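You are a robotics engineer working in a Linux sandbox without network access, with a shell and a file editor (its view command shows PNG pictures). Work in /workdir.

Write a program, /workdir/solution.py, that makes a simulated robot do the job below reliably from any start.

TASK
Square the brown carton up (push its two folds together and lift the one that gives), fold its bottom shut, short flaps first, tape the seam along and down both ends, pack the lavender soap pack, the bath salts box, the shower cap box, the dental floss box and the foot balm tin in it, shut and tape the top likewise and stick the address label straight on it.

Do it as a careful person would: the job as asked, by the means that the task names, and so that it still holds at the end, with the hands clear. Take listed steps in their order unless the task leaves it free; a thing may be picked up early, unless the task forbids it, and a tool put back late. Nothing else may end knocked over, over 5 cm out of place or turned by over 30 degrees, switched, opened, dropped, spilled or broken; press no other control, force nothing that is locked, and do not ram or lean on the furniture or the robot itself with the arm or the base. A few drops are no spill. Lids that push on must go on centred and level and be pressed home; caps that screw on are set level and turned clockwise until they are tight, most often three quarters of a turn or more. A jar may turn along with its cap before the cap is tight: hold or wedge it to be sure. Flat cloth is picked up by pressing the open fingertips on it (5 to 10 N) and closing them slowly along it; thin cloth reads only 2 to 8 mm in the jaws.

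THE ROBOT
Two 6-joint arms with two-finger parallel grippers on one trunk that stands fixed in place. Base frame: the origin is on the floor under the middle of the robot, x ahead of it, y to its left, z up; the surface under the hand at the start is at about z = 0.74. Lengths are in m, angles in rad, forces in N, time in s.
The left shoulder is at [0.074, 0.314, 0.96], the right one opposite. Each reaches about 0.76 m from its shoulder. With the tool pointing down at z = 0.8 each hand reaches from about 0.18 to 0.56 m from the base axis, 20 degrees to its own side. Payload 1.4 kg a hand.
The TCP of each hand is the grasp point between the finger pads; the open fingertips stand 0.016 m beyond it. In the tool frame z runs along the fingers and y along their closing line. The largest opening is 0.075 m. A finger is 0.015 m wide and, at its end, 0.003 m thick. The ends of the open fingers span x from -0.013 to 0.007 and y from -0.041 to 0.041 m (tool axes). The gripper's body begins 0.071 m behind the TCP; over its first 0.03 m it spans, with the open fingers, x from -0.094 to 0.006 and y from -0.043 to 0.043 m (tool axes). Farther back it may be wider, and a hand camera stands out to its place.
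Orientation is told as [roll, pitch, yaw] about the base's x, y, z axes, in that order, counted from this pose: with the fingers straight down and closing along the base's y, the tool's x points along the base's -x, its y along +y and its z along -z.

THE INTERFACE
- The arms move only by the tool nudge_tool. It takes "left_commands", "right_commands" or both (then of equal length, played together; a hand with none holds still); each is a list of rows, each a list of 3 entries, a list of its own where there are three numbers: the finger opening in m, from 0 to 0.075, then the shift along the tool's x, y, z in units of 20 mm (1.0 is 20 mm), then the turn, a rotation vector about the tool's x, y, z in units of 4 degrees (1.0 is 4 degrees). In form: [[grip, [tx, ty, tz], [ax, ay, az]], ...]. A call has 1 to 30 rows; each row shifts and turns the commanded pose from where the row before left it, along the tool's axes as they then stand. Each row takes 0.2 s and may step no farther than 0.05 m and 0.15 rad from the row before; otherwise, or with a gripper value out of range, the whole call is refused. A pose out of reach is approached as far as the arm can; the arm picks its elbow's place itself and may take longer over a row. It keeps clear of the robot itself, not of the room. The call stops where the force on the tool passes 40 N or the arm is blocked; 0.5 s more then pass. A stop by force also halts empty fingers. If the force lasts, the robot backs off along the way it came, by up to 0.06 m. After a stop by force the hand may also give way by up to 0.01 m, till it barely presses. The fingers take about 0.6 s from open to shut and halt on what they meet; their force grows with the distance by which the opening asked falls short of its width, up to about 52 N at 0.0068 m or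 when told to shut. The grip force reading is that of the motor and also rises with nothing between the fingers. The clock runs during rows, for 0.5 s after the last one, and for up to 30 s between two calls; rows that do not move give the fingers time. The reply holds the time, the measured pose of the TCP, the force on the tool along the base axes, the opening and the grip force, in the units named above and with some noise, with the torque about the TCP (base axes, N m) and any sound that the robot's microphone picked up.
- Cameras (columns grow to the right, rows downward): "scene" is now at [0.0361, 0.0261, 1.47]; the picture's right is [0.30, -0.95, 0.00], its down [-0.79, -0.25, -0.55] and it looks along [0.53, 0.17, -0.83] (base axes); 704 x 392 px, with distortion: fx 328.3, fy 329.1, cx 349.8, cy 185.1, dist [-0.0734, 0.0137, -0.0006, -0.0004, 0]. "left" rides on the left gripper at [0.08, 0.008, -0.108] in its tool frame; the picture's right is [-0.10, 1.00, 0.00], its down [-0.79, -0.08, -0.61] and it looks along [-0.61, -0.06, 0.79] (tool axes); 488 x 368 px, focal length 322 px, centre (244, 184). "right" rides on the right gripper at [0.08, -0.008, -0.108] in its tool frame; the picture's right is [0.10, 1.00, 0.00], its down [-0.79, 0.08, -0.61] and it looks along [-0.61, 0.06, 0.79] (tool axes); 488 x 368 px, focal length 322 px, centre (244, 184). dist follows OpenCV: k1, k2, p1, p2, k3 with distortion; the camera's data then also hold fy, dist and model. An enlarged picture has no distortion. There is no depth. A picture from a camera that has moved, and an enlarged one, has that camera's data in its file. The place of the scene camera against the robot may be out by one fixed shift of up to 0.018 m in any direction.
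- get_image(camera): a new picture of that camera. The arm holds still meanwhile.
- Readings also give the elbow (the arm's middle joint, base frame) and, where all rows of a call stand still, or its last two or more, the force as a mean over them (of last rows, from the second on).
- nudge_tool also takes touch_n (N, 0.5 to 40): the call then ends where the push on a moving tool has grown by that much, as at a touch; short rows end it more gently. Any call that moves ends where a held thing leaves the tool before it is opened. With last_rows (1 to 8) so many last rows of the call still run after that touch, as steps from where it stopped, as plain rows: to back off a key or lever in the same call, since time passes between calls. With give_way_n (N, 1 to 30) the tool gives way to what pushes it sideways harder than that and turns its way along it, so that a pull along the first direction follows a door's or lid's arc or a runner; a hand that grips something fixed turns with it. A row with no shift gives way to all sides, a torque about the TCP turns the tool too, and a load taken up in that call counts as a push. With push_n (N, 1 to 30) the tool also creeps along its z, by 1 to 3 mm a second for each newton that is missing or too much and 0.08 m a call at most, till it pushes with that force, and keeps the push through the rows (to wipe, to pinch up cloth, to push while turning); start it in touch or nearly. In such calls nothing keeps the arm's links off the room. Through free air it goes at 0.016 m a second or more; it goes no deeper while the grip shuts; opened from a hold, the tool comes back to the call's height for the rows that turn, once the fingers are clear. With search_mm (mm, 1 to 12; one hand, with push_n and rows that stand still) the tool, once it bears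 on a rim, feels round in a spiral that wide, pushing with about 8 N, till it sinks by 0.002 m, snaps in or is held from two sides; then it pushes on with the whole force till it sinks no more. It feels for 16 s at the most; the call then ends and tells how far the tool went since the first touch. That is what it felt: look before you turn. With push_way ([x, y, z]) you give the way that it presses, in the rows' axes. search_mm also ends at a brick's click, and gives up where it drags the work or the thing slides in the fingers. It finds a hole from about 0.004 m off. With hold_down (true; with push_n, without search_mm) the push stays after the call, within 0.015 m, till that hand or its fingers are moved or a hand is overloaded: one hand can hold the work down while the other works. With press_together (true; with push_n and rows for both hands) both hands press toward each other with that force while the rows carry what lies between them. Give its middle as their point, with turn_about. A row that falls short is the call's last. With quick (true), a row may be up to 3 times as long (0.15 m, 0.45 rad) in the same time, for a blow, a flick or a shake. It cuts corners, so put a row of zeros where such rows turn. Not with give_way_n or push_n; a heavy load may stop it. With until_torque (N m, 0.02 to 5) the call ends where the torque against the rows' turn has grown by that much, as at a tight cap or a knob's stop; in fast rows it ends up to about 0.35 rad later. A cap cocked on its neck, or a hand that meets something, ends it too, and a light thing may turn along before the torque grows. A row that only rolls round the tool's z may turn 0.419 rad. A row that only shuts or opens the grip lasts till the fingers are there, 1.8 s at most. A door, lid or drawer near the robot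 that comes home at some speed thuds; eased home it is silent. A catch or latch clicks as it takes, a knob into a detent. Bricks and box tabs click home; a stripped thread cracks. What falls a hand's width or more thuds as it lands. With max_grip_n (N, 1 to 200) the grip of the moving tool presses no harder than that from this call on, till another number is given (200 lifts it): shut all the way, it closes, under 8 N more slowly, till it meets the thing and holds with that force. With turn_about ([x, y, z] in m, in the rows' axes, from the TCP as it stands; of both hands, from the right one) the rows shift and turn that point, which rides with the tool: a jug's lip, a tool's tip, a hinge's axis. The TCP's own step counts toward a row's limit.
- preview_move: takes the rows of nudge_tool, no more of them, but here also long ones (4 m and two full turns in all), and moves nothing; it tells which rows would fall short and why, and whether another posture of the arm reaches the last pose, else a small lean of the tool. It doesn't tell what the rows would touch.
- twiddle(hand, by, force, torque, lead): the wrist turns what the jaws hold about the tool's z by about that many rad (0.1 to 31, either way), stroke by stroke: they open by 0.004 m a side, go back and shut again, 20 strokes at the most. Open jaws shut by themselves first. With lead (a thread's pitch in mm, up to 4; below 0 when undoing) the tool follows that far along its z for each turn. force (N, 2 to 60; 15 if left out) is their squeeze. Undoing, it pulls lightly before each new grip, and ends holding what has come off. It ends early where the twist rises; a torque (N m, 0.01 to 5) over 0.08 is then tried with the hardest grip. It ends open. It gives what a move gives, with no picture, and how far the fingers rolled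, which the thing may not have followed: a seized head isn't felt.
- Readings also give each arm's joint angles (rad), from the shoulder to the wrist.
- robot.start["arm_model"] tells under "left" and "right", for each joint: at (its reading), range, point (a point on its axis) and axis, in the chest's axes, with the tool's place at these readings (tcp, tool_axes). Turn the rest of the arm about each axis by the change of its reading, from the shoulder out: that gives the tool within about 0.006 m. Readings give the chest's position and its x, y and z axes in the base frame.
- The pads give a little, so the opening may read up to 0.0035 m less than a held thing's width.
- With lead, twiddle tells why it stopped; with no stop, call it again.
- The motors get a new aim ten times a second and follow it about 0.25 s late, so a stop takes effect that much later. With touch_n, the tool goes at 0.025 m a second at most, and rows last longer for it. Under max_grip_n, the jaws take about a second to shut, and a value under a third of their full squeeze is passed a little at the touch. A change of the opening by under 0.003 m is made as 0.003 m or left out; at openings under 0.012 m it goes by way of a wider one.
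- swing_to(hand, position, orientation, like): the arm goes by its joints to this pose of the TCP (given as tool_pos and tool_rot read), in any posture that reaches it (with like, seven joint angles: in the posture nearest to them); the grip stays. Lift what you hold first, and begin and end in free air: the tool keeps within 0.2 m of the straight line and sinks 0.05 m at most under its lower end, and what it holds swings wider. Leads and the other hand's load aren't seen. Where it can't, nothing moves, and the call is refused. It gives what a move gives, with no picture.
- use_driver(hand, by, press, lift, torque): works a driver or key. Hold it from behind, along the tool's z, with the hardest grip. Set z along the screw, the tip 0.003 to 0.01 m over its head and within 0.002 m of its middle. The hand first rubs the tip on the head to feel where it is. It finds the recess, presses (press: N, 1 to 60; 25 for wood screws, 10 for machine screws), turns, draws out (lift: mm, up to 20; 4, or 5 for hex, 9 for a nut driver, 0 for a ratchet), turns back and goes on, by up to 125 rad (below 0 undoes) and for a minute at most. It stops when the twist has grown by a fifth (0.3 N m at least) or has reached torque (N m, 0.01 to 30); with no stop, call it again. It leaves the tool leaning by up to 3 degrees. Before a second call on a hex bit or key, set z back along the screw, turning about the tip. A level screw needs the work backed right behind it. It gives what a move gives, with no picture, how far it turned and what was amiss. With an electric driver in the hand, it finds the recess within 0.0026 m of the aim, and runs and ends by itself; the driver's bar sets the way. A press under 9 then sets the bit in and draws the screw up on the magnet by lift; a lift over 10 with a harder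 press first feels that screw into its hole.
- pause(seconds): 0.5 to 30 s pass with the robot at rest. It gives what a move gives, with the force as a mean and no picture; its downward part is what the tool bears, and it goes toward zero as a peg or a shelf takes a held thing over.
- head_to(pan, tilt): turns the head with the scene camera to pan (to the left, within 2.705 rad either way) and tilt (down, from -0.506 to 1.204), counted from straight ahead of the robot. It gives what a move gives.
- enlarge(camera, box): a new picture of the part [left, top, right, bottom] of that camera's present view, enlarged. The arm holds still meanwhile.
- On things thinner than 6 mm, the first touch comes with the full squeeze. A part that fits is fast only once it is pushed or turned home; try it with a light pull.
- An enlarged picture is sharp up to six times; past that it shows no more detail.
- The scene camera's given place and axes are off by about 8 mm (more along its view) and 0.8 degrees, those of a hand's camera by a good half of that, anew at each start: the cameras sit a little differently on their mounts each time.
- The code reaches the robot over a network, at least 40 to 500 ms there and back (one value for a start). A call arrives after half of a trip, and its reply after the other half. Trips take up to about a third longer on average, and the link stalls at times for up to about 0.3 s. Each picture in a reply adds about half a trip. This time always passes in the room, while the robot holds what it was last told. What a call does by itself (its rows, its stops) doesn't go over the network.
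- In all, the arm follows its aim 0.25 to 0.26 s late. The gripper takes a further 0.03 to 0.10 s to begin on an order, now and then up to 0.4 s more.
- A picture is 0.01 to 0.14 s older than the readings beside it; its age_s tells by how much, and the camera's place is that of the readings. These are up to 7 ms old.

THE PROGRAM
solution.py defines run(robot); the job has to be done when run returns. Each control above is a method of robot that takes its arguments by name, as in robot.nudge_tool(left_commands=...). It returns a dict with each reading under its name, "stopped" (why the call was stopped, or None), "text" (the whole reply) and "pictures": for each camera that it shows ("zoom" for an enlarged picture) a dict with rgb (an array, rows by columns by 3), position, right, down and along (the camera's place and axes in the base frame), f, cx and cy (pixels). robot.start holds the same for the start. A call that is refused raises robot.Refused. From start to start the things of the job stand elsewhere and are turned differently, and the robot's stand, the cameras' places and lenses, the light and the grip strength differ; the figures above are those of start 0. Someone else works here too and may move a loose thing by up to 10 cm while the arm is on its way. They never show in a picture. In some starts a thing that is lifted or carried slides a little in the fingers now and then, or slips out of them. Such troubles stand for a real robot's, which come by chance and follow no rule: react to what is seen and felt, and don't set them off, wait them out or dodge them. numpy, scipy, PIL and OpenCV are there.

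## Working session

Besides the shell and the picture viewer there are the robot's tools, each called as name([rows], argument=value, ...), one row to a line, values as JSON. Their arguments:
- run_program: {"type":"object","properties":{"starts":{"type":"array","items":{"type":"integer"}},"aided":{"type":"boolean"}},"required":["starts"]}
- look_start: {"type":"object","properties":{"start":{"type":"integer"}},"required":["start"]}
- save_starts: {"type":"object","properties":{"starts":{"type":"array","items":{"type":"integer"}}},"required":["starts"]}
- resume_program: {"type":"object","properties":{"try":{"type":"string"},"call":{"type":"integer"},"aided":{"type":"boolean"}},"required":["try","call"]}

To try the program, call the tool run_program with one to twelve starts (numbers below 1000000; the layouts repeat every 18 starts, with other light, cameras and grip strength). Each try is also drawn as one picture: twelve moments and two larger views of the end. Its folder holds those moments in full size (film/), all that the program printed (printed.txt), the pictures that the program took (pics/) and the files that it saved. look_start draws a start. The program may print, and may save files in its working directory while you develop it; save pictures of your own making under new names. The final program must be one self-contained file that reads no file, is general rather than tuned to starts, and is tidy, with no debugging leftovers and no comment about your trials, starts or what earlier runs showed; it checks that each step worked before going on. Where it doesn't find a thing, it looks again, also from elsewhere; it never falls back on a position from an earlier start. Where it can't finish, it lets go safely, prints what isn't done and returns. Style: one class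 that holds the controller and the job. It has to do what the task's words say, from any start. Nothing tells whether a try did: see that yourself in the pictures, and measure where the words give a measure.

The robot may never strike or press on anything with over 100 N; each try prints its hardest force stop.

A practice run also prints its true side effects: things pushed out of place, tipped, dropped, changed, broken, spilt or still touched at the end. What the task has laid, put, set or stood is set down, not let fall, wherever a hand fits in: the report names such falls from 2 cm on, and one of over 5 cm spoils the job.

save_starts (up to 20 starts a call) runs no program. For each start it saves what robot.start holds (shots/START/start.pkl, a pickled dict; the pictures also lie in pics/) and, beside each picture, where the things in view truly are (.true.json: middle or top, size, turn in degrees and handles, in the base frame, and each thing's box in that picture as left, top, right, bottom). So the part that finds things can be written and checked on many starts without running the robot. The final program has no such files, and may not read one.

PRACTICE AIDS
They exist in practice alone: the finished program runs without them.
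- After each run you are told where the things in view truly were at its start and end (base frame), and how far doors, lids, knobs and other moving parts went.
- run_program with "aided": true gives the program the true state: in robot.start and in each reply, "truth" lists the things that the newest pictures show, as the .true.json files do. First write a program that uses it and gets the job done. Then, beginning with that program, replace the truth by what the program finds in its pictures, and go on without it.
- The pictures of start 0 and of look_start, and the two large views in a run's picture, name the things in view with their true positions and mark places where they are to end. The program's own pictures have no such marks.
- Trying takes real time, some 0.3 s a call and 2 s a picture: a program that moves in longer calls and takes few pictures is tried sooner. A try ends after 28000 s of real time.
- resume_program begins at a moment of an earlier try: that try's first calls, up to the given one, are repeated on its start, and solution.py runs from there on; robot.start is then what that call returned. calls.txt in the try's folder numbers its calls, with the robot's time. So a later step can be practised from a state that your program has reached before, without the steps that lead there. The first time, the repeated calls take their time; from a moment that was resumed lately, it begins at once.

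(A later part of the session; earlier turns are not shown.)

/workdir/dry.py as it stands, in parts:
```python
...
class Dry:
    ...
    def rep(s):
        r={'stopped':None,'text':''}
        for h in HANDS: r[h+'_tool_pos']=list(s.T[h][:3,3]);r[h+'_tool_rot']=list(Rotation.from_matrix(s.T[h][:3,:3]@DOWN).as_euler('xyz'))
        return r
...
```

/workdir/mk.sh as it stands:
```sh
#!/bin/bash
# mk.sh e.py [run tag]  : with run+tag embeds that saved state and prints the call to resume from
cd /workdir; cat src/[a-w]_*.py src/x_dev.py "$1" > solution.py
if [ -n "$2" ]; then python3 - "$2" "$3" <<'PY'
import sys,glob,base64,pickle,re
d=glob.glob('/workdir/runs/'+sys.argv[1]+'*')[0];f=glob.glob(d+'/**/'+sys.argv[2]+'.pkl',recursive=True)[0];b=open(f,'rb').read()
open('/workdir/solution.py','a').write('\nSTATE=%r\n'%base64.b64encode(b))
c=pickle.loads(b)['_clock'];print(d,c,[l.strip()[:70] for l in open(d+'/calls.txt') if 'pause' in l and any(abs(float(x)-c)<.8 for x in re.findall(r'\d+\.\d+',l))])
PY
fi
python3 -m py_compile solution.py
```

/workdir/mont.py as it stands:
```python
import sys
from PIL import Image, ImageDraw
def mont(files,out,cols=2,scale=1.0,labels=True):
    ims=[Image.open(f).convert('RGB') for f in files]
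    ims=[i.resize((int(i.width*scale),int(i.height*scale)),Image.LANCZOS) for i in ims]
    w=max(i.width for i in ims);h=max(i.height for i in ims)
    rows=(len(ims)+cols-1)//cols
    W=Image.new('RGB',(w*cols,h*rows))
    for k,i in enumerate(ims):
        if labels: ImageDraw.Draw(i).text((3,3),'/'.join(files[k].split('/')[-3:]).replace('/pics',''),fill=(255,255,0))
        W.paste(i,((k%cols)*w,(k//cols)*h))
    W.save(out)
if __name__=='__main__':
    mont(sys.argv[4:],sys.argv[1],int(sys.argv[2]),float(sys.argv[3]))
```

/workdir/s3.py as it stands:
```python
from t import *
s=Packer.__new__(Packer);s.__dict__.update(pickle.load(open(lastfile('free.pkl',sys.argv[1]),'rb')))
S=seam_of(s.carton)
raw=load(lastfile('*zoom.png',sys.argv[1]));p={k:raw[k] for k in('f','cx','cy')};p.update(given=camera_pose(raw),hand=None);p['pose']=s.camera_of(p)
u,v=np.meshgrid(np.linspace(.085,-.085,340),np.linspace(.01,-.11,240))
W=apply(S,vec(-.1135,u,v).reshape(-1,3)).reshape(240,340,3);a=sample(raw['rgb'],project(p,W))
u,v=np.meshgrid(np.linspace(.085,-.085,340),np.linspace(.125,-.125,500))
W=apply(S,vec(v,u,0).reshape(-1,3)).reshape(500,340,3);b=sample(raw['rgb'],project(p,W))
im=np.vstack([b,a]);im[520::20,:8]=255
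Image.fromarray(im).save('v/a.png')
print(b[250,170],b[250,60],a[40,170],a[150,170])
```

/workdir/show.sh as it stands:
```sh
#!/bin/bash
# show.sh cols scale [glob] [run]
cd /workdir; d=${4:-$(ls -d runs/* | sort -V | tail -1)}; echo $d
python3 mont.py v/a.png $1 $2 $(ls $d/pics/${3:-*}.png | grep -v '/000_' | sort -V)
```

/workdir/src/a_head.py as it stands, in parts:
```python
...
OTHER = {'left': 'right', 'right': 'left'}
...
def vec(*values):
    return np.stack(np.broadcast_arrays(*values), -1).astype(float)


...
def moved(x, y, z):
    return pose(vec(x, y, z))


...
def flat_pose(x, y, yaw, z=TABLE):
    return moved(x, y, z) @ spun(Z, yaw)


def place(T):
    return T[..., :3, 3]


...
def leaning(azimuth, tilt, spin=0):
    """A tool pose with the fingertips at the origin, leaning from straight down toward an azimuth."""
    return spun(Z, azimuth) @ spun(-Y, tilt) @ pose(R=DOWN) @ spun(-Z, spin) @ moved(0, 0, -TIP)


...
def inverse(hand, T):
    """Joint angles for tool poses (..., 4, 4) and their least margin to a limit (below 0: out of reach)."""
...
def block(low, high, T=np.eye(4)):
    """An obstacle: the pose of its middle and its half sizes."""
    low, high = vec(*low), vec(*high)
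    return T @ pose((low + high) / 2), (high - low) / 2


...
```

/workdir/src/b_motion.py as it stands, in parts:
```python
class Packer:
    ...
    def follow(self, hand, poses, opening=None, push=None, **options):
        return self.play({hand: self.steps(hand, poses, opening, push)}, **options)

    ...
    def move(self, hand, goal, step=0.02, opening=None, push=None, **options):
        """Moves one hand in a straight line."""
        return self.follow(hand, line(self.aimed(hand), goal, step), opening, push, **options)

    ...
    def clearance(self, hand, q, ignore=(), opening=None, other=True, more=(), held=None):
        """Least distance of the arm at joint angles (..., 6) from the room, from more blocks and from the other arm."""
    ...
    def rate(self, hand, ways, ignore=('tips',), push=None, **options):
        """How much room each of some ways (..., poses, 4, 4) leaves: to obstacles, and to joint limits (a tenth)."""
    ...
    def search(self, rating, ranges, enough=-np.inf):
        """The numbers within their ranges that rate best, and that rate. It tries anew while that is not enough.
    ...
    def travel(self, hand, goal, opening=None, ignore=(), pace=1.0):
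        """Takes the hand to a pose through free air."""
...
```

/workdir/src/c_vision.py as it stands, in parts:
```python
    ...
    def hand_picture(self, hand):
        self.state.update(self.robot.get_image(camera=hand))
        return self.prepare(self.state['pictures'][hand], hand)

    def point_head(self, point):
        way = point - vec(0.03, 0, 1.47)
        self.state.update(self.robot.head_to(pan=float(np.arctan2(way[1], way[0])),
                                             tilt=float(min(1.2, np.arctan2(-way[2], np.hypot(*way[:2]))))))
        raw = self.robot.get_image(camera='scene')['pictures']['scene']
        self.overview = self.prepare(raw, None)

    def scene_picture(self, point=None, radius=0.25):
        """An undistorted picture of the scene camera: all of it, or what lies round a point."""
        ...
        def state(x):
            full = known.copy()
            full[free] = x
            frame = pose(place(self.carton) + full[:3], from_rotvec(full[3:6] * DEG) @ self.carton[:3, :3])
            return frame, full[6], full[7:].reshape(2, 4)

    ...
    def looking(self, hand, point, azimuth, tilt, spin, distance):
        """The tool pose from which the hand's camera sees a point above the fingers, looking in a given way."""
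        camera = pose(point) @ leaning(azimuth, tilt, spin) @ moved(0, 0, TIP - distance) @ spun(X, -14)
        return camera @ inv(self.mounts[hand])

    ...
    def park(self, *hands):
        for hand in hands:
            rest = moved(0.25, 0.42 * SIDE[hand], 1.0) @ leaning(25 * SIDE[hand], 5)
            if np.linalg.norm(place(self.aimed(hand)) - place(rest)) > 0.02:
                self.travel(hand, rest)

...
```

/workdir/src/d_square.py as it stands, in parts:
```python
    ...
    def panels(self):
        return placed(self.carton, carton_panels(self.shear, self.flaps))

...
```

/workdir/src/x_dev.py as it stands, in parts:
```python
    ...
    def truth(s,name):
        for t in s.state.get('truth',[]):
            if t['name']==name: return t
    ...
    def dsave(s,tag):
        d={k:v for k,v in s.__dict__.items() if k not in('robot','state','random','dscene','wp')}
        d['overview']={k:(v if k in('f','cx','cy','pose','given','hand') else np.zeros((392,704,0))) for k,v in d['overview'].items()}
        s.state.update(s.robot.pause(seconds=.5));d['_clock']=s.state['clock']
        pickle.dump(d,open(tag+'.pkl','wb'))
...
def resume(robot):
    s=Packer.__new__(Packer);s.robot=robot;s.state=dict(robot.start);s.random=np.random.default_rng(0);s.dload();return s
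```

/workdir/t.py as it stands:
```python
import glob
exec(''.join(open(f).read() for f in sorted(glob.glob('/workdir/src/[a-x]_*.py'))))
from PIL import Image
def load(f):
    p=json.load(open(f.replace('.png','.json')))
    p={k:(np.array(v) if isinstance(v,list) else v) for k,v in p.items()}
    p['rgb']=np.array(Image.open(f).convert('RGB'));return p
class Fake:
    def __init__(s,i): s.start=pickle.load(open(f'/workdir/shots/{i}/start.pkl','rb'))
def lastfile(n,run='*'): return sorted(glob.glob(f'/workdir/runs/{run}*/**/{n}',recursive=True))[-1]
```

resume_program(try="077_start7", call=335, aided=true)

```text
start 7: the program ran to its end; ended at 1060 s after 153 calls; force stops 0; side effects: none; picture: runs/078_start7/film.png
truly, at the start (base frame, m): brown carton middle [0.426, 0.039, 0.742], turned -92.0 degrees; lavender soap pack middle [0.353, 0.226, 0.754], turned 92.0 degrees; brown carton inside top [0.381, 0.041, 0.818], turned -92.0 degrees; bath salts box middle [0.33, 0.336, 0.759], turned 92.0 degrees; shower cap box middle [0.433, 0.288, 0.751], turned -112.0 degrees; dental floss box middle [0.385, 0.445, 0.75], turned 28.0 degrees; foot balm tin middle [0.248, 0.269, 0.752], turned 164.0 degrees; address label middle [0.635, -0.202, 0.815], turned -69.0 degrees; blue tape gun middle [0.433, -0.408, 0.769], turned -7.0 degrees; brown carton left bottom flap middle [0.342, 0.078, 0.748], turned to 0.0 degrees (shut 90.0, open 0.0); brown carton right bottom flap middle [0.333, -0.142, 0.744], turned to -0.0 degrees (shut 90.0, open 0.0); brown carton left wall middle [0.427, 0.074, 0.748], turned to 2.0 degrees (shut 90.0, open 0.0); brown carton front bottom flap middle [0.337, 0.043, 0.742], turned to 0.0 degrees (shut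 90.0, open 0.0); brown carton right wall middle [0.418, -0.146, 0.744], turned to 2.0 degrees (shut 90.0, open 0.0); brown carton back bottom flap middle [0.331, -0.107, 0.751], turned to 0.0 degrees (shut 90.0, open 0.0); brown carton back wall middle [0.419, -0.111, 0.751], turned to 178.0 degrees (shut 90.0, open 0.0)
truly, at the end (base frame, m): brown carton middle [0.355, -0.181, 0.792], turned 123.0 degrees; address label middle [0.635, -0.202, 0.815], turned -69.0 degrees; blue tape gun middle [0.362, -0.423, 0.769], turned 32.0 degrees; wall lamp plug middle [0.498, 0.612, 1.122], turned -90.0 degrees; brown carton front top flap middle [0.387, -0.161, 0.843], turned to 90.2 degrees (shut 90.0, open 0.0); brown carton left top flap middle [0.458, -0.201, 0.839], turned to 90.0 degrees (shut 90.0, open 0.0); brown carton left wall middle [0.48, -0.232, 0.792], turned to 89.1 degrees (shut 90.0, open 0.0); brown carton back top flap middle [0.45, -0.116, 0.843], turned to 90.3 degrees (shut 90.0, open 0.0); brown carton right top flap middle [0.379, -0.077, 0.839], turned to 90.0 degrees (shut 90.0, open 0.0); wall lamp cord middle [0.495, 0.546, 1.343]; brown carton right wall middle [0.357, -0.045, 0.792], turned to 89.1 degrees (shut 90.0, open 0.0)
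truly, parts that move: brown carton left bottom flap turns from 90 (shut) to 0 (open) degrees: 0 at the start, 0 to 89.9 on the way, 89.7 at the end; brown carton right bottom flap turns from 90 (shut) to 0 (open) degrees: -0 at the start, -0 to 89.9 on the way, 89.7 at the end; brown carton left wall turns from 90 (shut) to 0 (open) degrees: 2 at the start, 2 to 89.1 on the way, 89.1 at the end; brown carton front bottom flap turns from 90 (shut) to 0 (open) degrees: 0 at the start, 0 to 90.2 on the way, 90 at the end; brown carton right wall turns from 90 (shut) to 0 (open) degrees: 2 at the start, 2 to 89.1 on the way, 89.1 at the end; brown carton back bottom flap turns from 90 (shut) to 0 (open) degrees: 0 at the start, 0 to 90.1 on the way, 90 at the end; brown carton back wall turns from 90 (shut) to 0 (open) degrees: 178 at the start, 90.9 to 178 on the way, 90.9 at the end; brown carton right top flap turns from 90 (shut) to 0 (open) degrees: 5.2 at the start, 5.2 to 137.2 on the way, 90 at the end
44 ] [-158]
!there [  0.413  -0.144 -58.638  88.924  81.086   0.011  88.546  35.705  38.     -0.072  47.553  -0.075   0.055 -52.627  44.029 175.085] [6]
!drag [-14, 58, 45, 39] left 2 [80, 403, -47, 417, -140] [0, 36, 41]
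grip l[-81,44,88]F[0,0,0]w2.6 r[454,-110,208]F[0,0,0]w23.6 BTF=40 C[352,23,792]y83t90 FTF=43 RTF=86.9 
!survey [413, -138, 792] [-57, 90] [41, 85, 37, 85, 90, 90, 90, 90] [99] front [349, -180, 792]
seen l[-556,170,208]F[0,0,0]w23.6 r[147,-289,209]F[0,0,1]w23.6 BTF=36.3 C[355,-182,792]y123t90 FTF=43 RTF=86.6 
!here [ 93.251  81.848   0.046  80.771  38.     38.     -0.062  35.581  -0.081   0.055 -56.4    51.48  164.767] [8]
!survey [411, -137, 792] [-56, 90] [90, 85, 90, 85, 90, 90, 90, 90] [87, 19] front [348, -181, 792]
shut l[-74,0,49]F[-4,0,20]w35.1 r[221,-231,44]F[0,0,0]w21.9 C[355,-181,792]y123t90 
[ 136 0 -53 t 4 2 4 ][ 129 0 -50 t 5 2 5 ][ 125 0 -49 t 4 2 5 ][ 124 0 -50 t 3 2 5 ][ 123 0 -50 t 2 2 5  rip][ 122 0 -50 t 2 2 5 ][ 121 -2 -44 t 1 2 5  rip][ 122 -2 -36 t 1 3 6 ][ 121 -1 -29 t 1 5 7 ][ 122 -1 -22 t 0 5 8  rip][ 123 0 -14 t 0 6 9 ][ 123 0 -12 t 0 5 8 ][ 121 1 -7 t 0 5 8 ][ 113 2 -1 t 0 4 7 ][ 93 -1 3 t 0 3 7  rip][ 91 -1 3 t 30 4 -5 ][ 91 -1 2 t 28 5 -4  rip][ 91 -2 2 t 25 5 -3 ][ 90 -2 2 t 19 6 -2 ][ 80 1 2 t 12 7 -2 ][ 63 0 2 t 4 7 -1  rip][ 49 -1 2 t 0 7 -1  rip]hold l[-82,58,54]F[-1,1,17]w49.9 r[53,29,234]F[0,-2,5]w21.9 C[355,-181,792]y123t90 
[ 36 -1 2 t -1 7 -1  rip][ 23 -2 2 t -2 8 0 ][ 13 -1 2 t -2 9 0  rip][ 1 -1 2 t -2 10 0  rip][ -9 0 2 t -3 11 0 ][ -23 0 2 t -4 10 0  rip][ -34 1 2 t -5 10 0  rip][ -44 1 3 t -5 10 0 ][ -56 1 3 t -6 9 0  rip][ -70 3 4 t -6 8 0  rip][ -86 5 4 t -6 7 0  rip][ -86 2 4 t -2 4 0 ][ -89 0 4 t -1 3 0 ][ -92 0 5 t -1 3 0 ][ -98 1 5 t -2 3 0 ][ -103 0 4 t -2 2 0 ][ -111 1 -1 t -1 2 0 ][ -115 1 -4 t -1 1 0 ][ -117 1 -8 t -1 1 0 ][ -117 0 -9 t -1 0 0 ][ -117 -1 -12 t -1 0 0 ][ -118 -3 -16 t -1 1 0 ][ -115 -1 -17 t 6 3 13 ][ -114 -2 -19 t 5 3 11  rip][ -114 0 -23 t 4 5 8 ][ -114 0 -35 t 3 5 5  rip][ -114 -1 -46 t 2 4 3 ][ -114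 -1 -56 t 1 5 2  rip][ -116 0 -58 t 1 5 1  snap, rip, snap, rip][ -116 0 -58 t 1 5 2  snap, rip][ -117 0 -58 t 1 5 2 ][ -118 1 -58 t 1 5 3 ][ -119 1 -59 t 1 5 4 ][ -134 3 -55 t 1 4 5 ][ -147 2 -55 t 1 2 4 ]cut l[-87,56,49]F[-1,1,17]w49.9 r[-253,26,240]F[0,2,-1]w21.9 C[355,-181,792]y123t90 
!survey [413, -137, 792] [-57, 90] [90, 85, 90, 85, 90, 90, 90, 90] [92] front [349, -179, 792]
seen l[-557,167,206]F[0,0,-2]w50.3 r[150,-288,209]F[0,0,2]w60.0 C[355,-181,792]y123t90
```

```bash
cd /workdir && python3 s3.py 078 && cp v/a.png v/b.png && ./show.sh 1 1 "*zoom" | head -1; ls runs/078_start7/pics | tail -3; head -c 2500 runs/078_start7/printed.txt; python3 - <<'E'
from PIL import Image
import glob
f=sorted(glob.glob('/workdir/runs/078*/pics/*zoom.png'))[-1];a=Image.open(f);b=Image.open('/workdir/v/b.png');print(a.size)
c=Image.new('RGB',(a.size[0]+b.size[0],max(a.size[1],b.size[1])));c.paste(a,(0,0));c.paste(b,(a.size[0],0));c.save('/workdir/v/a.png')
E
```

```text
[150  97  37] [142 115  83] [126  87  47] [115  82  46]
runs/078_start7
472_left.png
552_zoom.json
552_zoom.png
!here [52.    16.555 58.663 27.757] [-130]
!there [  0.426   0.003 -82.394  53.635  19.39   60.361  21.884] [11]
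!drag [78, -632, 77, 78] left 0 [-9, 431, 7, 426, 5] [-1, 13, 48]
grip l[-7,-78,100]F[0,0,0]w2.6 r[445,132,208]F[0,0,0]w24.4 C[378,51,792]y50t90 RTF=5.2 
!survey [425, 4, 792] [-83, 92] [-1, 1, 2, 6, 90, 90, 90, 90] [97] front [349, -9, 792]
seen l[-434,-122,209]F[0,0,1]w23.6 r[399,-228,208]F[0,0,0]w24.4 C[355,-10,792]y97t90 RTF=5.2 
!here [60.841 17.128 63.04  23.202] [12]
[26, 25] l[-91,-1,93]F[-5,0,3]w61.6 r[92,2,91]F[5,0,3]w62.4 C[354,-5,792]y95t90 LTF=22.4 RTF=26.1 
[55, 53] l[-70,-1,76]F[-4,0,4]w61.6 r[72,1,76]F[4,0,3]w62.4 C[354,-5,792]y95t90 LTF=55.1 RTF=59.1 
[91, 91] l[-56,-3,47]F[0,0,4]w61.6 r[55,-2,48]F[0,0,3]w62.4 C[354,-5,792]y95t90 LTF=95.7 RTF=94.4 
[124, 118] l[-61,-3,15]F[2,0,2]w61.6 r[56,-1,19]F[-1,-1,4]w62.4 C[354,-5,792]y95t90 LTF=121.8 RTF=124.1 
[138, 138] l[-69,-1,2]F[2,0,3]w61.6 r[71,-2,1]F[-2,0,3]w62.4 C[354,-5,792]y95t90 LTF=144.4 RTF=137.2 
held l[-69,-1,2]F[2,0,3]w61.6 r[71,-2,1]F[-2,0,3]w62.4 C[354,-5,792]y95t90 LTF=144.4 RTF=137.2 
!survey [425, 6, 792] [-85, 92] [-3, 85, 2, 85, 90, 90, 90, 90] [96] front [349, -3, 792]
seen l[-429,-137,208]F[0,0,1]w61.6 r[407,-208,208]F[0,0,1]w62.4 C[354,-5,792]y95t90 LTF=86.9 RTF=82.5 
!here [  0.058  -0.786 -70.     60.   ] [-4]
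!there [  0.419   0.005 -99.023   0.084   0.547  69.231  76.064] [5]
!drag [79, 77, 78, 77] left 0 [6, 424, 18, 420, 5] [-1, 47, -14]
grip l[10,-79,100]F[1,0,0]w2.6 r[407,-209,207]F[0,0,0]w62.4 C[353,-5,792]y95t90 FTF=-3.1 LTF=86.9 RTF=82.4 
!survey [421, 14, 792] [-98, 92] [-3, 85, 2, 85, 90, 90, 90, 90] [98] front [345, 22, 792]
seen l[-378,-226,209]F[0,0,1]w23.6 r[451,-108,207]F[0,0,0]w62.4 C[350,21,792]y82t90 LTF=86.8 RTF=82.3 
!here [ 0.085  0.53  68.137 76.316] [5]
grip l[-378,-226,209]F[0,0,1]w23.6 r[88,-79,98]F[1,-1,1]w2.6 C[350,21,792]y82t90 LTF=86.8 RTF=82.3 
bent l[-378,-226,209]F[0,0,1]w23.6 r[88,-33,59]F[0,-1,8]w2.7 C[350,21,792]y82t90 FTF=76.9 
!survey [422, 14, 792] [-98, 92] [43, 85, 2, 85, 90, 90, 90, 90] [98] front [345, 22, 792]
seen l[-378,-228,210]F[0,0,2]w23.6 r[455,-104,209]F[0,0,2]w23.6 C[351,21,792]y82t90 FTF=43.5 RTF=84.4 
!here [ -0.085   0.599 -31.615  71.296] [4]
grip l[-378,-228,210]F[0,0,2]w23.6 r[81,76,99]F[0,0,0]w2.6 C[351,21,792]y82t90 FTF=43.5 RTF=84.4 
bent l[-378,-228,210]F[0,0,2]w23.6 r[83,28,64]F[2,-3,9]w2.6 BTF=72 C[350,23,792]y82t90 FTF=43 
!survey [422, 16, 792] [-98, 92] [41, 85, 41, 85, 90, 90, 90, 90] [97] fro(704, 390)
```

View /workdir/v/a.png

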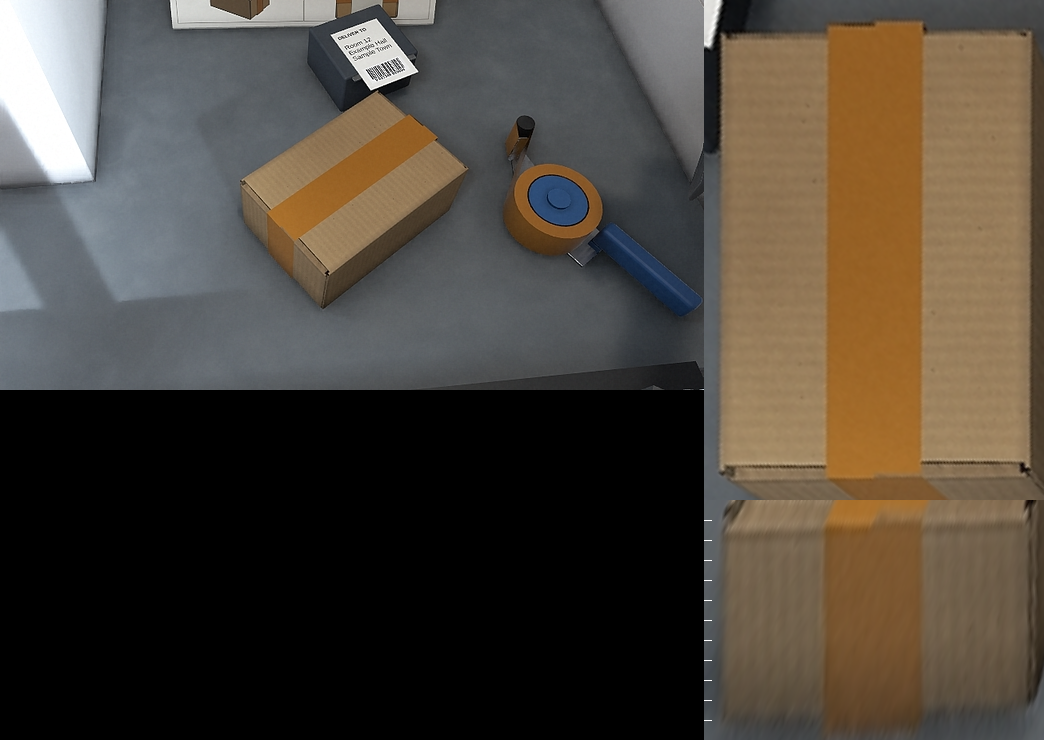

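```bash
cd /workdir && python3 - <<'E'
import json,glob
for i in (7,1,6):
    t=json.load(open(glob.glob(f'/workdir/shots/{i}/pics/*scene.true.json')[0]))
    t=t if isinstance(t,list) else [v for v in t.values() if isinstance(v,list)][0]
    for x in t:
        if 'label' in x['name'] or 'feed' in x['name']: print(x)
E
cat > e.py <<'E'
def run(robot):
    s=resume(robot);s.edge=.18;s.weight=3.5
    L=flat_pose(.635,-.202,-69,.815)
    s.scene_picture(place(L),.09)
    for hand,az,tilt,sp in (('right',20,70,0),('right',50,60,0),('right',-10,75,0),('right',60,80,0),('left',-50,65,0)):
        best=None
        for spin in (0,180,90,-90):
            T=s.looking(hand,place(L)-.02*Z,az,tilt,spin,.25);q,m=inverse(hand,T)
            s.room['c']=s.panels();c=s.clearance(hand,q);del s.room['c']
            if m>.05 and c>.02: best=T;break
        print('!',hand,az,tilt,spin,best is not None,m,c)
        if best is not None:
            s.park(OTHER[hand]);s.travel(hand,best);s.hand_picture(hand)
E
./mk.sh e.py 078 free && time python3 dry.py 7
```

```text
{'name': 'address label', 'centre': [0.635, -0.202, 0.815], 'size': [0.076, 0.114, 0.0], 'yaw': -69.0, 'tilt': 0, 'foot_top_z': [0.814, 0.816], 'box': [514, 132, 547, 170]}
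{'name': 'address label', 'centre': [0.692, -0.28, 0.815], 'size': [0.076, 0.114, 0.0], 'yaw': -90.0, 'tilt': 0, 'foot_top_z': [0.814, 0.816], 'box': [503, 119, 535, 159]}
{'name': 'address label', 'centre': [0.251, -0.619, 0.815], 'size': [0.076, 0.114, 0.0], 'yaw': -135.0, 'tilt': 0, 'foot_top_z': [0.814, 0.816], 'box': [407, 33, 422, 71]}
{'name': 'label feeder', 'centre': [0.269, -0.637, 0.777], 'size': [0.12, 0.118, 0.075], 'yaw': -135.0, 'tilt': 0, 'foot_top_z': [0.74, 0.815], 'box': [394, 24, 423, 81]}
/workdir/runs/078_start7 1059.7 ['488 1059.7 s pause']
dry ok 4 calls
! right 20 70 -90 False 1.1147725507417485 0.019141775280237198
! right 50 60 -90 True 0.7305865313418439 0.052769710034132
! right -10 75 -90 False 1.0458695791742727 0.00013813704252243
! right 60 80 -90 True 0.6246982190751932 0.02574984312057495
! left -50 65 0 True 0.25499320601031294 0.06013013488054275
real	0m0.624s
user	0m0.771s
sys	0m0.056s
```

resume_program(try="078_start7", call=488, aided=true)

```text
start 7: the program ran to its end; ended at 1075 s after 8 calls; force stops 0; side effects: none; picture: runs/079_start7/film.png
truly, at the start (base frame, m): brown carton middle [0.426, 0.039, 0.742], turned -92.0 degrees; lavender soap pack middle [0.353, 0.226, 0.754], turned 92.0 degrees; brown carton inside top [0.381, 0.041, 0.818], turned -92.0 degrees; bath salts box middle [0.33, 0.336, 0.759], turned 92.0 degrees; shower cap box middle [0.433, 0.288, 0.751], turned -112.0 degrees; dental floss box middle [0.385, 0.445, 0.75], turned 28.0 degrees; foot balm tin middle [0.248, 0.269, 0.752], turned 164.0 degrees; address label middle [0.635, -0.202, 0.815], turned -69.0 degrees; blue tape gun middle [0.433, -0.408, 0.769], turned -7.0 degrees; brown carton left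 bottom flap middle [0.342, 0.078, 0.748], turned to 0.0 degrees (shut 90.0, open 0.0); brown carton right bottom flap middle [0.333, -0.142, 0.744], turned to -0.0 degrees (shut 90.0, open 0.0); brown carton left wall middle [0.427, 0.074, 0.748], turned to 2.0 degrees (shut 90.0, open 0.0); brown carton front bottom flap middle [0.337, 0.043, 0.742], turned to 0.0 degrees (shut 90.0, open 0.0); brown carton right wall middle [0.418, -0.146, 0.744], turned to 2.0 degrees (shut 90.0, open 0.0); brown carton back bottom flap middle [0.331, -0.107, 0.751], turned to 0.0 degrees (shut 90.0, open 0.0); brown carton back wall middle [0.419, -0.111, 0.751], turned to 178.0 degrees (shut 90.0, open 0.0)
truly, at the end (base frame, m): brown carton middle [0.355, -0.181, 0.792], turned 123.0 degrees; address label middle [0.635, -0.202, 0.815], turned -69.0 degrees; brown carton back wall middle [0.482, -0.096, 0.792], turned to 90.9 degrees (shut 90.0, open 0.0); label feeder middle [0.659, -0.193, 0.777], turned -69.0 degrees; brown carton back top flap middle [0.45, -0.116, 0.843], turned to 90.3 degrees (shut 90.0, open 0.0); brown carton left top flap middle [0.458, -0.201, 0.839], turned to 90.0 degrees (shut 90.0, open 0.0); brown carton left wall middle [0.48, -0.232, 0.792], turned to 89.1 degrees (shut 90.0, open 0.0); brown carton front top flap middle [0.387, -0.161, 0.843], turned to 90.2 degrees (shut 90.0, open 0.0); brown carton right top flap middle [0.379, -0.077, 0.839], turned to 90.0 degrees (shut 90.0, open 0.0); brown carton right wall middle [0.357, -0.045, 0.792], turned to 89.1 degrees (shut 90.0, open 0.0); carton leaflet middle [0.865, -0.127, 0.873], turned -94.0 degrees; blue tape gun middle [0.362, -0.423, 0.769], turned 32.0 degrees
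truly, parts that move: brown carton left bottom flap turns from 90 (shut) to 0 (open) degrees: 0 at the start, 0 to 89.9 on the way, 89.7 at the end; brown carton right bottom flap turns from 90 (shut) to 0 (open) degrees: -0 at the start, -0 to 89.8 on the way, 89.7 at the end; brown carton left wall turns from 90 (shut) to 0 (open) degrees: 2 at the start, 2 to 89.1 on the way, 89.1 at the end; brown carton front bottom flap turns from 90 (shut) to 0 (open) degrees: 0 at the start, 0 to 0 on the way, 0 at the end; brown carton right wall turns from 90 (shut) to 0 (open) degrees: 2 at the start, 2 to 89.1 on the way, 89.1 at the end; brown carton back bottom flap turns from 90 (shut) to 0 (open) degrees: 0 at the start, 0 to 90.1 on the way, 90 at the end; brown carton back wall turns from 90 (shut) to 0 (open) degrees: 178 at the start, 90.9 to 178 on the way, 90.9 at the end; brown carton left top flap turns from 90 (shut) to 0 (open) degrees: 1.3 at the start, 1.3 to 144.4 on the way, 90 at the end
! right 20 70 -90 False 1.1147725507417485 0.019141775280237198
! right 50 60 -90 True 0.7305865313418439 0.052769710034132
! right -10 75 -90 False 1.0458695791742727 0.00013813704252243
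! right 60 80 -90 True 0.6246982190751932 0.02574984312057495
! left -50 65 0 True 0.25499320601031294 0.06013013488054275
```

```bash
cd /workdir && ./show.sh 2 1
```

```text
runs/079_start7
```

View /workdir/v/a.png

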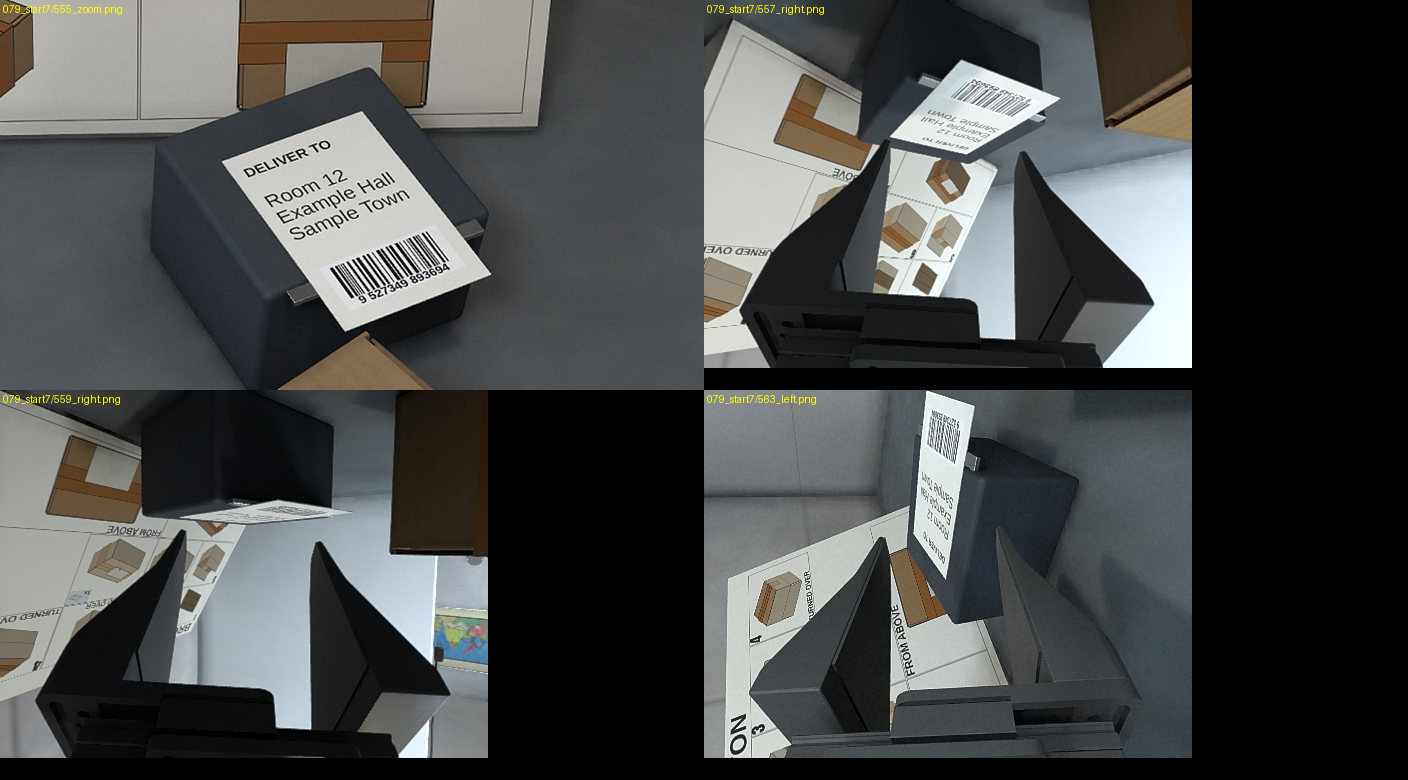

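```bash
cd /workdir && cat > e.py <<'E'
def run(robot):
    s=resume(robot);s.edge=.18;s.weight=3.5
    s.point_head(vec(.8,-.15,.85))
    s.scene_picture(vec(.865,-.127,.873),.15);s.scene_picture(vec(.865,-.21,.81),.07)
E
./mk.sh e.py 078 free; ls v | head -30; grep -l . runs/*/pics/*zoom.true.json 2>/dev/null | head -2; ls runs/079_start7/pics; ls start0/pics
```

```text
/workdir/runs/078_start7 1059.7 ['488 1059.7 s pause']
a.png
b.png
m0.png
m1.png
m2.png
555_zoom.json
555_zoom.png
557_right.json
557_right.png
559_right.json
559_right.png
563_left.json
563_left.png
000_left.json
000_left.png
000_right.json
000_right.png
000_scene.json
000_scene.png
```

resume_program(try="078_start7", call=488)

```text
start 7: the program ran to its end; ended at 1061 s after 4 calls; force stops 0; side effects: none; picture: runs/080_start7/film.png
truly, at the start (base frame, m): brown carton middle [0.426, 0.039, 0.742], turned -92.0 degrees; lavender soap pack middle [0.353, 0.226, 0.754], turned 92.0 degrees; brown carton inside top [0.381, 0.041, 0.818], turned -92.0 degrees; bath salts box middle [0.33, 0.336, 0.759], turned 92.0 degrees; shower cap box middle [0.433, 0.288, 0.751], turned -112.0 degrees; dental floss box middle [0.385, 0.445, 0.75], turned 28.0 degrees; foot balm tin middle [0.248, 0.269, 0.752], turned 164.0 degrees; address label middle [0.635, -0.202, 0.815], turned -69.0 degrees; blue tape gun middle [0.433, -0.408, 0.769], turned -7.0 degrees; brown carton left bottom flap middle [0.342, 0.078, 0.748], turned to 0.0 degrees (shut 90.0, open 0.0); brown carton right bottom flap middle [0.333, -0.142, 0.744], turned to -0.0 degrees (shut 90.0, open 0.0); brown carton left wall middle [0.427, 0.074, 0.748], turned to 2.0 degrees (shut 90.0, open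 0.0); brown carton front bottom flap middle [0.337, 0.043, 0.742], turned to 0.0 degrees (shut 90.0, open 0.0); brown carton right wall middle [0.418, -0.146, 0.744], turned to 2.0 degrees (shut 90.0, open 0.0); brown carton back bottom flap middle [0.331, -0.107, 0.751], turned to 0.0 degrees (shut 90.0, open 0.0); brown carton back wall middle [0.419, -0.111, 0.751], turned to 178.0 degrees (shut 90.0, open 0.0)
truly, at the end (base frame, m): brown carton middle [0.355, -0.181, 0.792], turned 123.0 degrees; address label middle [0.635, -0.202, 0.815], turned -69.0 degrees; blue tape gun middle [0.362, -0.423, 0.769], turned 32.0 degrees; wall lamp plug middle [0.498, 0.612, 1.122], turned -90.0 degrees; brown carton front top flap middle [0.387, -0.161, 0.843], turned to 90.2 degrees (shut 90.0, open 0.0); brown carton left top flap middle [0.458, -0.201, 0.839], turned to 90.0 degrees (shut 90.0, open 0.0); brown carton left wall middle [0.48, -0.232, 0.792], turned to 89.1 degrees (shut 90.0, open 0.0); brown carton back top flap middle [0.45, -0.116, 0.843], turned to 90.3 degrees (shut 90.0, open 0.0); brown carton right top flap middle [0.379, -0.077, 0.839], turned to 90.0 degrees (shut 90.0, open 0.0); brown carton right wall middle [0.357, -0.045, 0.792], turned to 89.1 degrees (shut 90.0, open 0.0)
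truly, parts that move: brown carton left bottom flap turns from 90 (shut) to 0 (open) degrees: 0 at the start, 0 to 0 on the way, 0 at the end; brown carton right bottom flap turns from 90 (shut) to 0 (open) degrees: -0 at the start, -0 to -0 on the way, -0 at the end; brown carton left wall turns from 90 (shut) to 0 (open) degrees: 2 at the start, 2 to 89.1 on the way, 89.1 at the end; brown carton front bottom flap turns from 90 (shut) to 0 (open) degrees: 0 at the start, 0 to 0 on the way, 0 at the end; brown carton right wall turns from 90 (shut) to 0 (open) degrees: 2 at the start, 2 to 89.1 on the way, 89.1 at the end; brown carton back bottom flap turns from 90 (shut) to 0 (open) degrees: 0 at the start, 0 to 0 on the way, 0 at the end; brown carton back wall turns from 90 (shut) to 0 (open) degrees: 178 at the start, 178 to 178 on the way, 178 at the end; brown carton front top flap turns from 90 (shut) to 0 (open) degrees: 90.2 at the start, 90.2 to 90.2 on the way, 90.2 at the end
```

```bash
cd /workdir && ./show.sh 2 1 "*zoom"
```

```text
runs/080_start7
```

View /workdir/v/a.png

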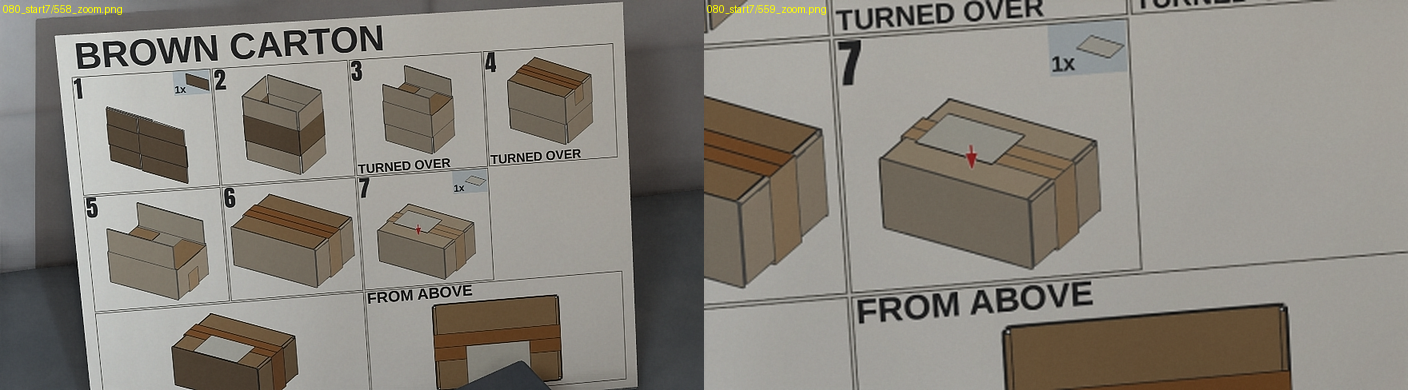

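```bash
cd /workdir && ls runs/078_start7 runs/078_start7/film; python3 -c "
from PIL import Image
a=Image.open('runs/078_start7/film.png');print(a.size);w,h=a.size;a.crop((0,int(h*.55),w,h)).save('v/a.png')"
```

```text
runs/078_start7:
calls.txt
film
film.png
free.pkl
long.pkl
pics
printed.txt
ready.pkl
short.pkl
solution.py

runs/078_start7/film:
00_556s.png
01_589s.png
02_621s.png
03_690s.png
04_728s.png
05_769s.png
06_813s.png
07_856s.png
08_905s.png
09_1004s.png
10_1058s.png
11_1060s.png
(1280, 1000)
```

View /workdir/v/a.png

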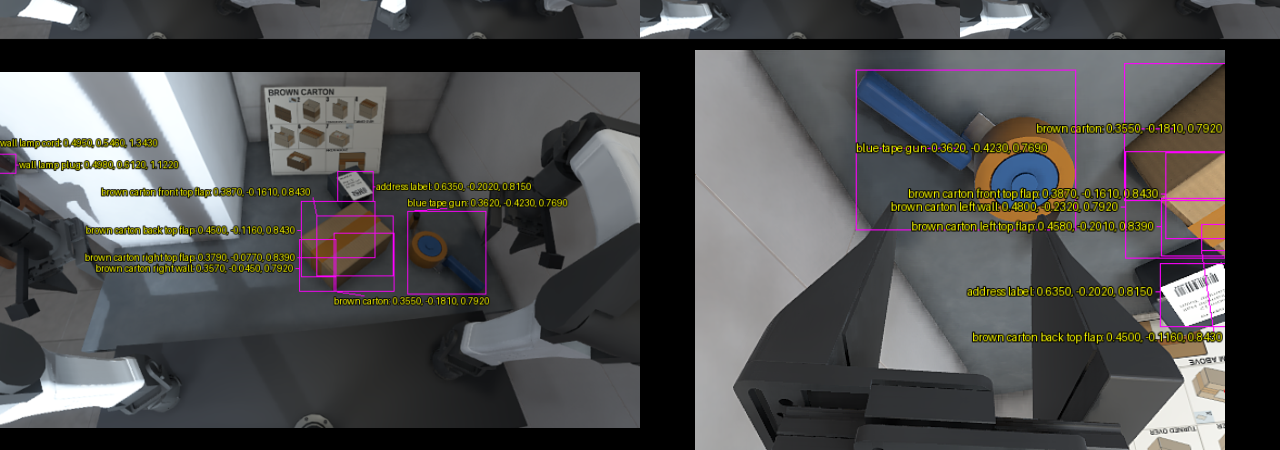

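```bash
cd /workdir && cat > e.py <<'E'
def run(robot):
    s=resume(robot);s.edge=.18;s.weight=3.5
    L=flat_pose(.635,-.202,21,.815);s.label=L
    s.room['feeder']=[block((-.033,-.06,-.075),(.085,.06,0),L)]
    def grip(y,al,tilt,side): return moved(-.041,y,0)@leaning(al,tilt,90*np.sign(side))
    def rating(y,al,tilt,side):
        G=L@grip(y,al,tilt,side)
        r=np.minimum(s.rate('right',G@moved(0,0,vec(0,-.02,-.045)),('feeder',),opening=.024,more=s.panels()[:8]),s.rate('right',G,('tips',),opening=.024)+.004)
        return np.minimum(r,.012)-(5e-5*np.abs(al)+1e-4*np.abs(tilt-88)+.05*np.abs(y+al*.0004))[:,0]
    ch,r=s.search(rating,[(-.025,.025),(-80,80),(60,92),(-1,1)]);print('!',ch,r)
    G=L@grip(*ch);s.hold=grip(*ch)
    s.travel('right',G@moved(0,0,-.045),.024);s.hand_picture('right')
    s.follow('right',G@moved(0,0,np.linspace(-.04,0,6)));s.rep('in',.09,C=L);s.hand_picture('right')
    s.grip('right',0,max_grip_n=200);s.rep('shut',.09,C=L);s.dsave('shut')
    for d in ((-.005,0,.01),(-.015,0,.03),(-.025,0,.06),(-.03,0,.12)):
        s.move('right',L@moved(*d)@s.hold,.005);s.rep('up',.11,C=L);print(s.truth('address label'),s.state['text'].partition('heard')[2][:40])
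    s.hand_picture('right');s.dsave('label')
E
./mk.sh e.py 078 free && time python3 dry.py 7
```

```text
/workdir/runs/078_start7 1059.7 ['488 1059.7 s pause']
dry ok 7 calls
! [-0.0153 40.1828 85.0462 -0.6432] 0.009657585591474534
real	0m0.631s
user	0m0.739s
sys	0m0.033s
```

resume_program(try="078_start7", call=488, aided=true)

```text
start 7: the program ran to its end; ended at 1078 s after 18 calls; force stops 0; side effects: pc label feed is still touched; pc label is still touched; picture: runs/081_start7/film.png
truly, at the start (base frame, m): brown carton middle [0.426, 0.039, 0.742], turned -92.0 degrees; lavender soap pack middle [0.353, 0.226, 0.754], turned 92.0 degrees; brown carton inside top [0.381, 0.041, 0.818], turned -92.0 degrees; bath salts box middle [0.33, 0.336, 0.759], turned 92.0 degrees; shower cap box middle [0.433, 0.288, 0.751], turned -112.0 degrees; dental floss box middle [0.385, 0.445, 0.75], turned 28.0 degrees; foot balm tin middle [0.248, 0.269, 0.752], turned 164.0 degrees; address label middle [0.635, -0.202, 0.815], turned -69.0 degrees; blue tape gun middle [0.433, -0.408, 0.769], turned -7.0 degrees; brown carton left bottom flap middle [0.342, 0.078, 0.748], turned to 0.0 degrees (shut 90.0, open 0.0); brown carton right bottom flap middle [0.333, -0.142, 0.744], turned to -0.0 degrees (shut 90.0, open 0.0); brown carton left wall middle [0.427, 0.074, 0.748], turned to 2.0 degrees (shut 90.0, open 0.0); brown carton front bottom flap middle [0.337, 0.043, 0.742], turned to 0.0 degrees (shut 90.0, open 0.0); brown carton right wall middle [0.418, -0.146, 0.744], turned to 2.0 degrees (shut 90.0, open 0.0); brown carton back bottom flap middle [0.331, -0.107, 0.751], turned to 0.0 degrees (shut 90.0, open 0.0); brown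 carton back wall middle [0.419, -0.111, 0.751], turned to 178.0 degrees (shut 90.0, open 0.0)
truly, at the end (base frame, m): brown carton middle [0.355, -0.181, 0.792], turned 123.0 degrees; address label middle [0.612, -0.214, 0.838], turned -79.0 degrees; label feeder middle [0.625, -0.212, 0.794], turned -79.0 degrees; brown carton left wall middle [0.48, -0.232, 0.792], turned to 89.1 degrees (shut 90.0, open 0.0); brown carton left top flap middle [0.458, -0.201, 0.839], turned to 90.0 degrees (shut 90.0, open 0.0); brown carton back top flap middle [0.45, -0.116, 0.843], turned to 90.3 degrees (shut 90.0, open 0.0); brown carton back wall middle [0.482, -0.096, 0.792], turned to 90.9 degrees (shut 90.0, open 0.0); brown carton front top flap middle [0.387, -0.161, 0.843], turned to 90.2 degrees (shut 90.0, open 0.0); blue tape gun middle [0.362, -0.423, 0.769], turned 32.0 degrees; brown carton right top flap middle [0.379, -0.077, 0.839], turned to 90.0 degrees (shut 90.0, open 0.0); brown carton right wall middle [0.357, -0.045, 0.792], turned to 89.1 degrees (shut 90.0, open 0.0); carton leaflet middle [0.865, -0.127, 0.873], turned -94.0 degrees; wall lamp plug middle [0.498, 0.612, 1.122], turned -90.0 degrees; wall lamp cord middle [0.495, 0.546, 1.343]
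truly, parts that move: brown carton left bottom flap turns from 90 (shut) to 0 (open) degrees: 0 at the start, 0 to 0 on the way, 0 at the end; brown carton right bottom flap turns from 90 (shut) to 0 (open) degrees: -0 at the start, -0 to -0 on the way, -0 at the end; brown carton left wall turns from 90 (shut) to 0 (open) degrees: 2 at the start, 2 to 89.1 on the way, 89.1 at the end; brown carton front bottom flap turns from 90 (shut) to 0 (open) degrees: 0 at the start, 0 to 0 on the way, 0 at the end; brown carton right wall turns from 90 (shut) to 0 (open) degrees: 2 at the start, 2 to 89.1 on the way, 89.1 at the end; brown carton back bottom flap turns from 90 (shut) to 0 (open) degrees: 0 at the start, 0 to 0 on the way, 0 at the end; brown carton back wall turns from 90 (shut) to 0 (open) degrees: 178 at the start, 90.9 to 178 on the way, 90.9 at the end; brown carton front top flap turns from 90 (shut) to 0 (open) degrees: 90.2 at the start, 90.2 to 90.2 on the way, 90.2 at the end
! [-0.0153 40.1828 85.0462 -0.6432] 0.009657585591474534
in l[-139,720,183]F[0,0,-1]w50.3 r[-39,-17,3]F[-1,0,-1]w23.9 C[355,-181,792]y123t90 
shut l[-139,720,183]F[0,0,-2]w50.3 r[-39,-17,-2]F[0,0,1]w3.5 C[355,-181,792]y123t90 
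up l[-139,720,183]F[0,0,-2]w50.3 r[-41,-17,-1]F[2,0,0]w3.5 C[355,-181,792]y123t90 
{'name': 'address label', 'centre': [0.634, -0.202, 0.816], 'size': [0.076, 0.114, 0.0], 'yaw': -70.0, 'tilt': 0, 'foot_top_z': [0.814, 0.817]} 
up l[-139,720,183]F[0,0,-2]w50.3 r[-48,-14,1]F[6,1,-2]w3.7 C[355,-181,792]y123t90 
{'name': 'address label', 'centre': [0.628, -0.202, 0.815], 'size': [0.076, 0.114, 0.0], 'yaw': -73.0, 'tilt': 0, 'foot_top_z': [0.815, 0.816]} 
up l[-139,720,183]F[0,0,-2]w50.3 r[-59,-11,8]F[5,2,-7]w3.6 C[355,-181,792]y123t90 
{'name': 'address label', 'centre': [0.618, -0.205, 0.82], 'size': [0.076, 0.114, 0.0], 'yaw': -75.0, 'tilt': 2, 'foot_top_z': [0.817, 0.823]} 
up l[-139,720,183]F[0,0,-2]w50.3 r[-68,-15,38]F[3,1,-13]w3.0 C[355,-181,792]y123t90 
{'name': 'address label', 'centre': [0.612, -0.214, 0.838], 'size': [0.076, 0.114, 0.0], 'yaw': -79.0, 'tilt': 18, 'foot_top_z': [0.82, 0.856]}
```

```bash
cd /workdir && ./show.sh 3 .7
```

```text
runs/081_start7
```

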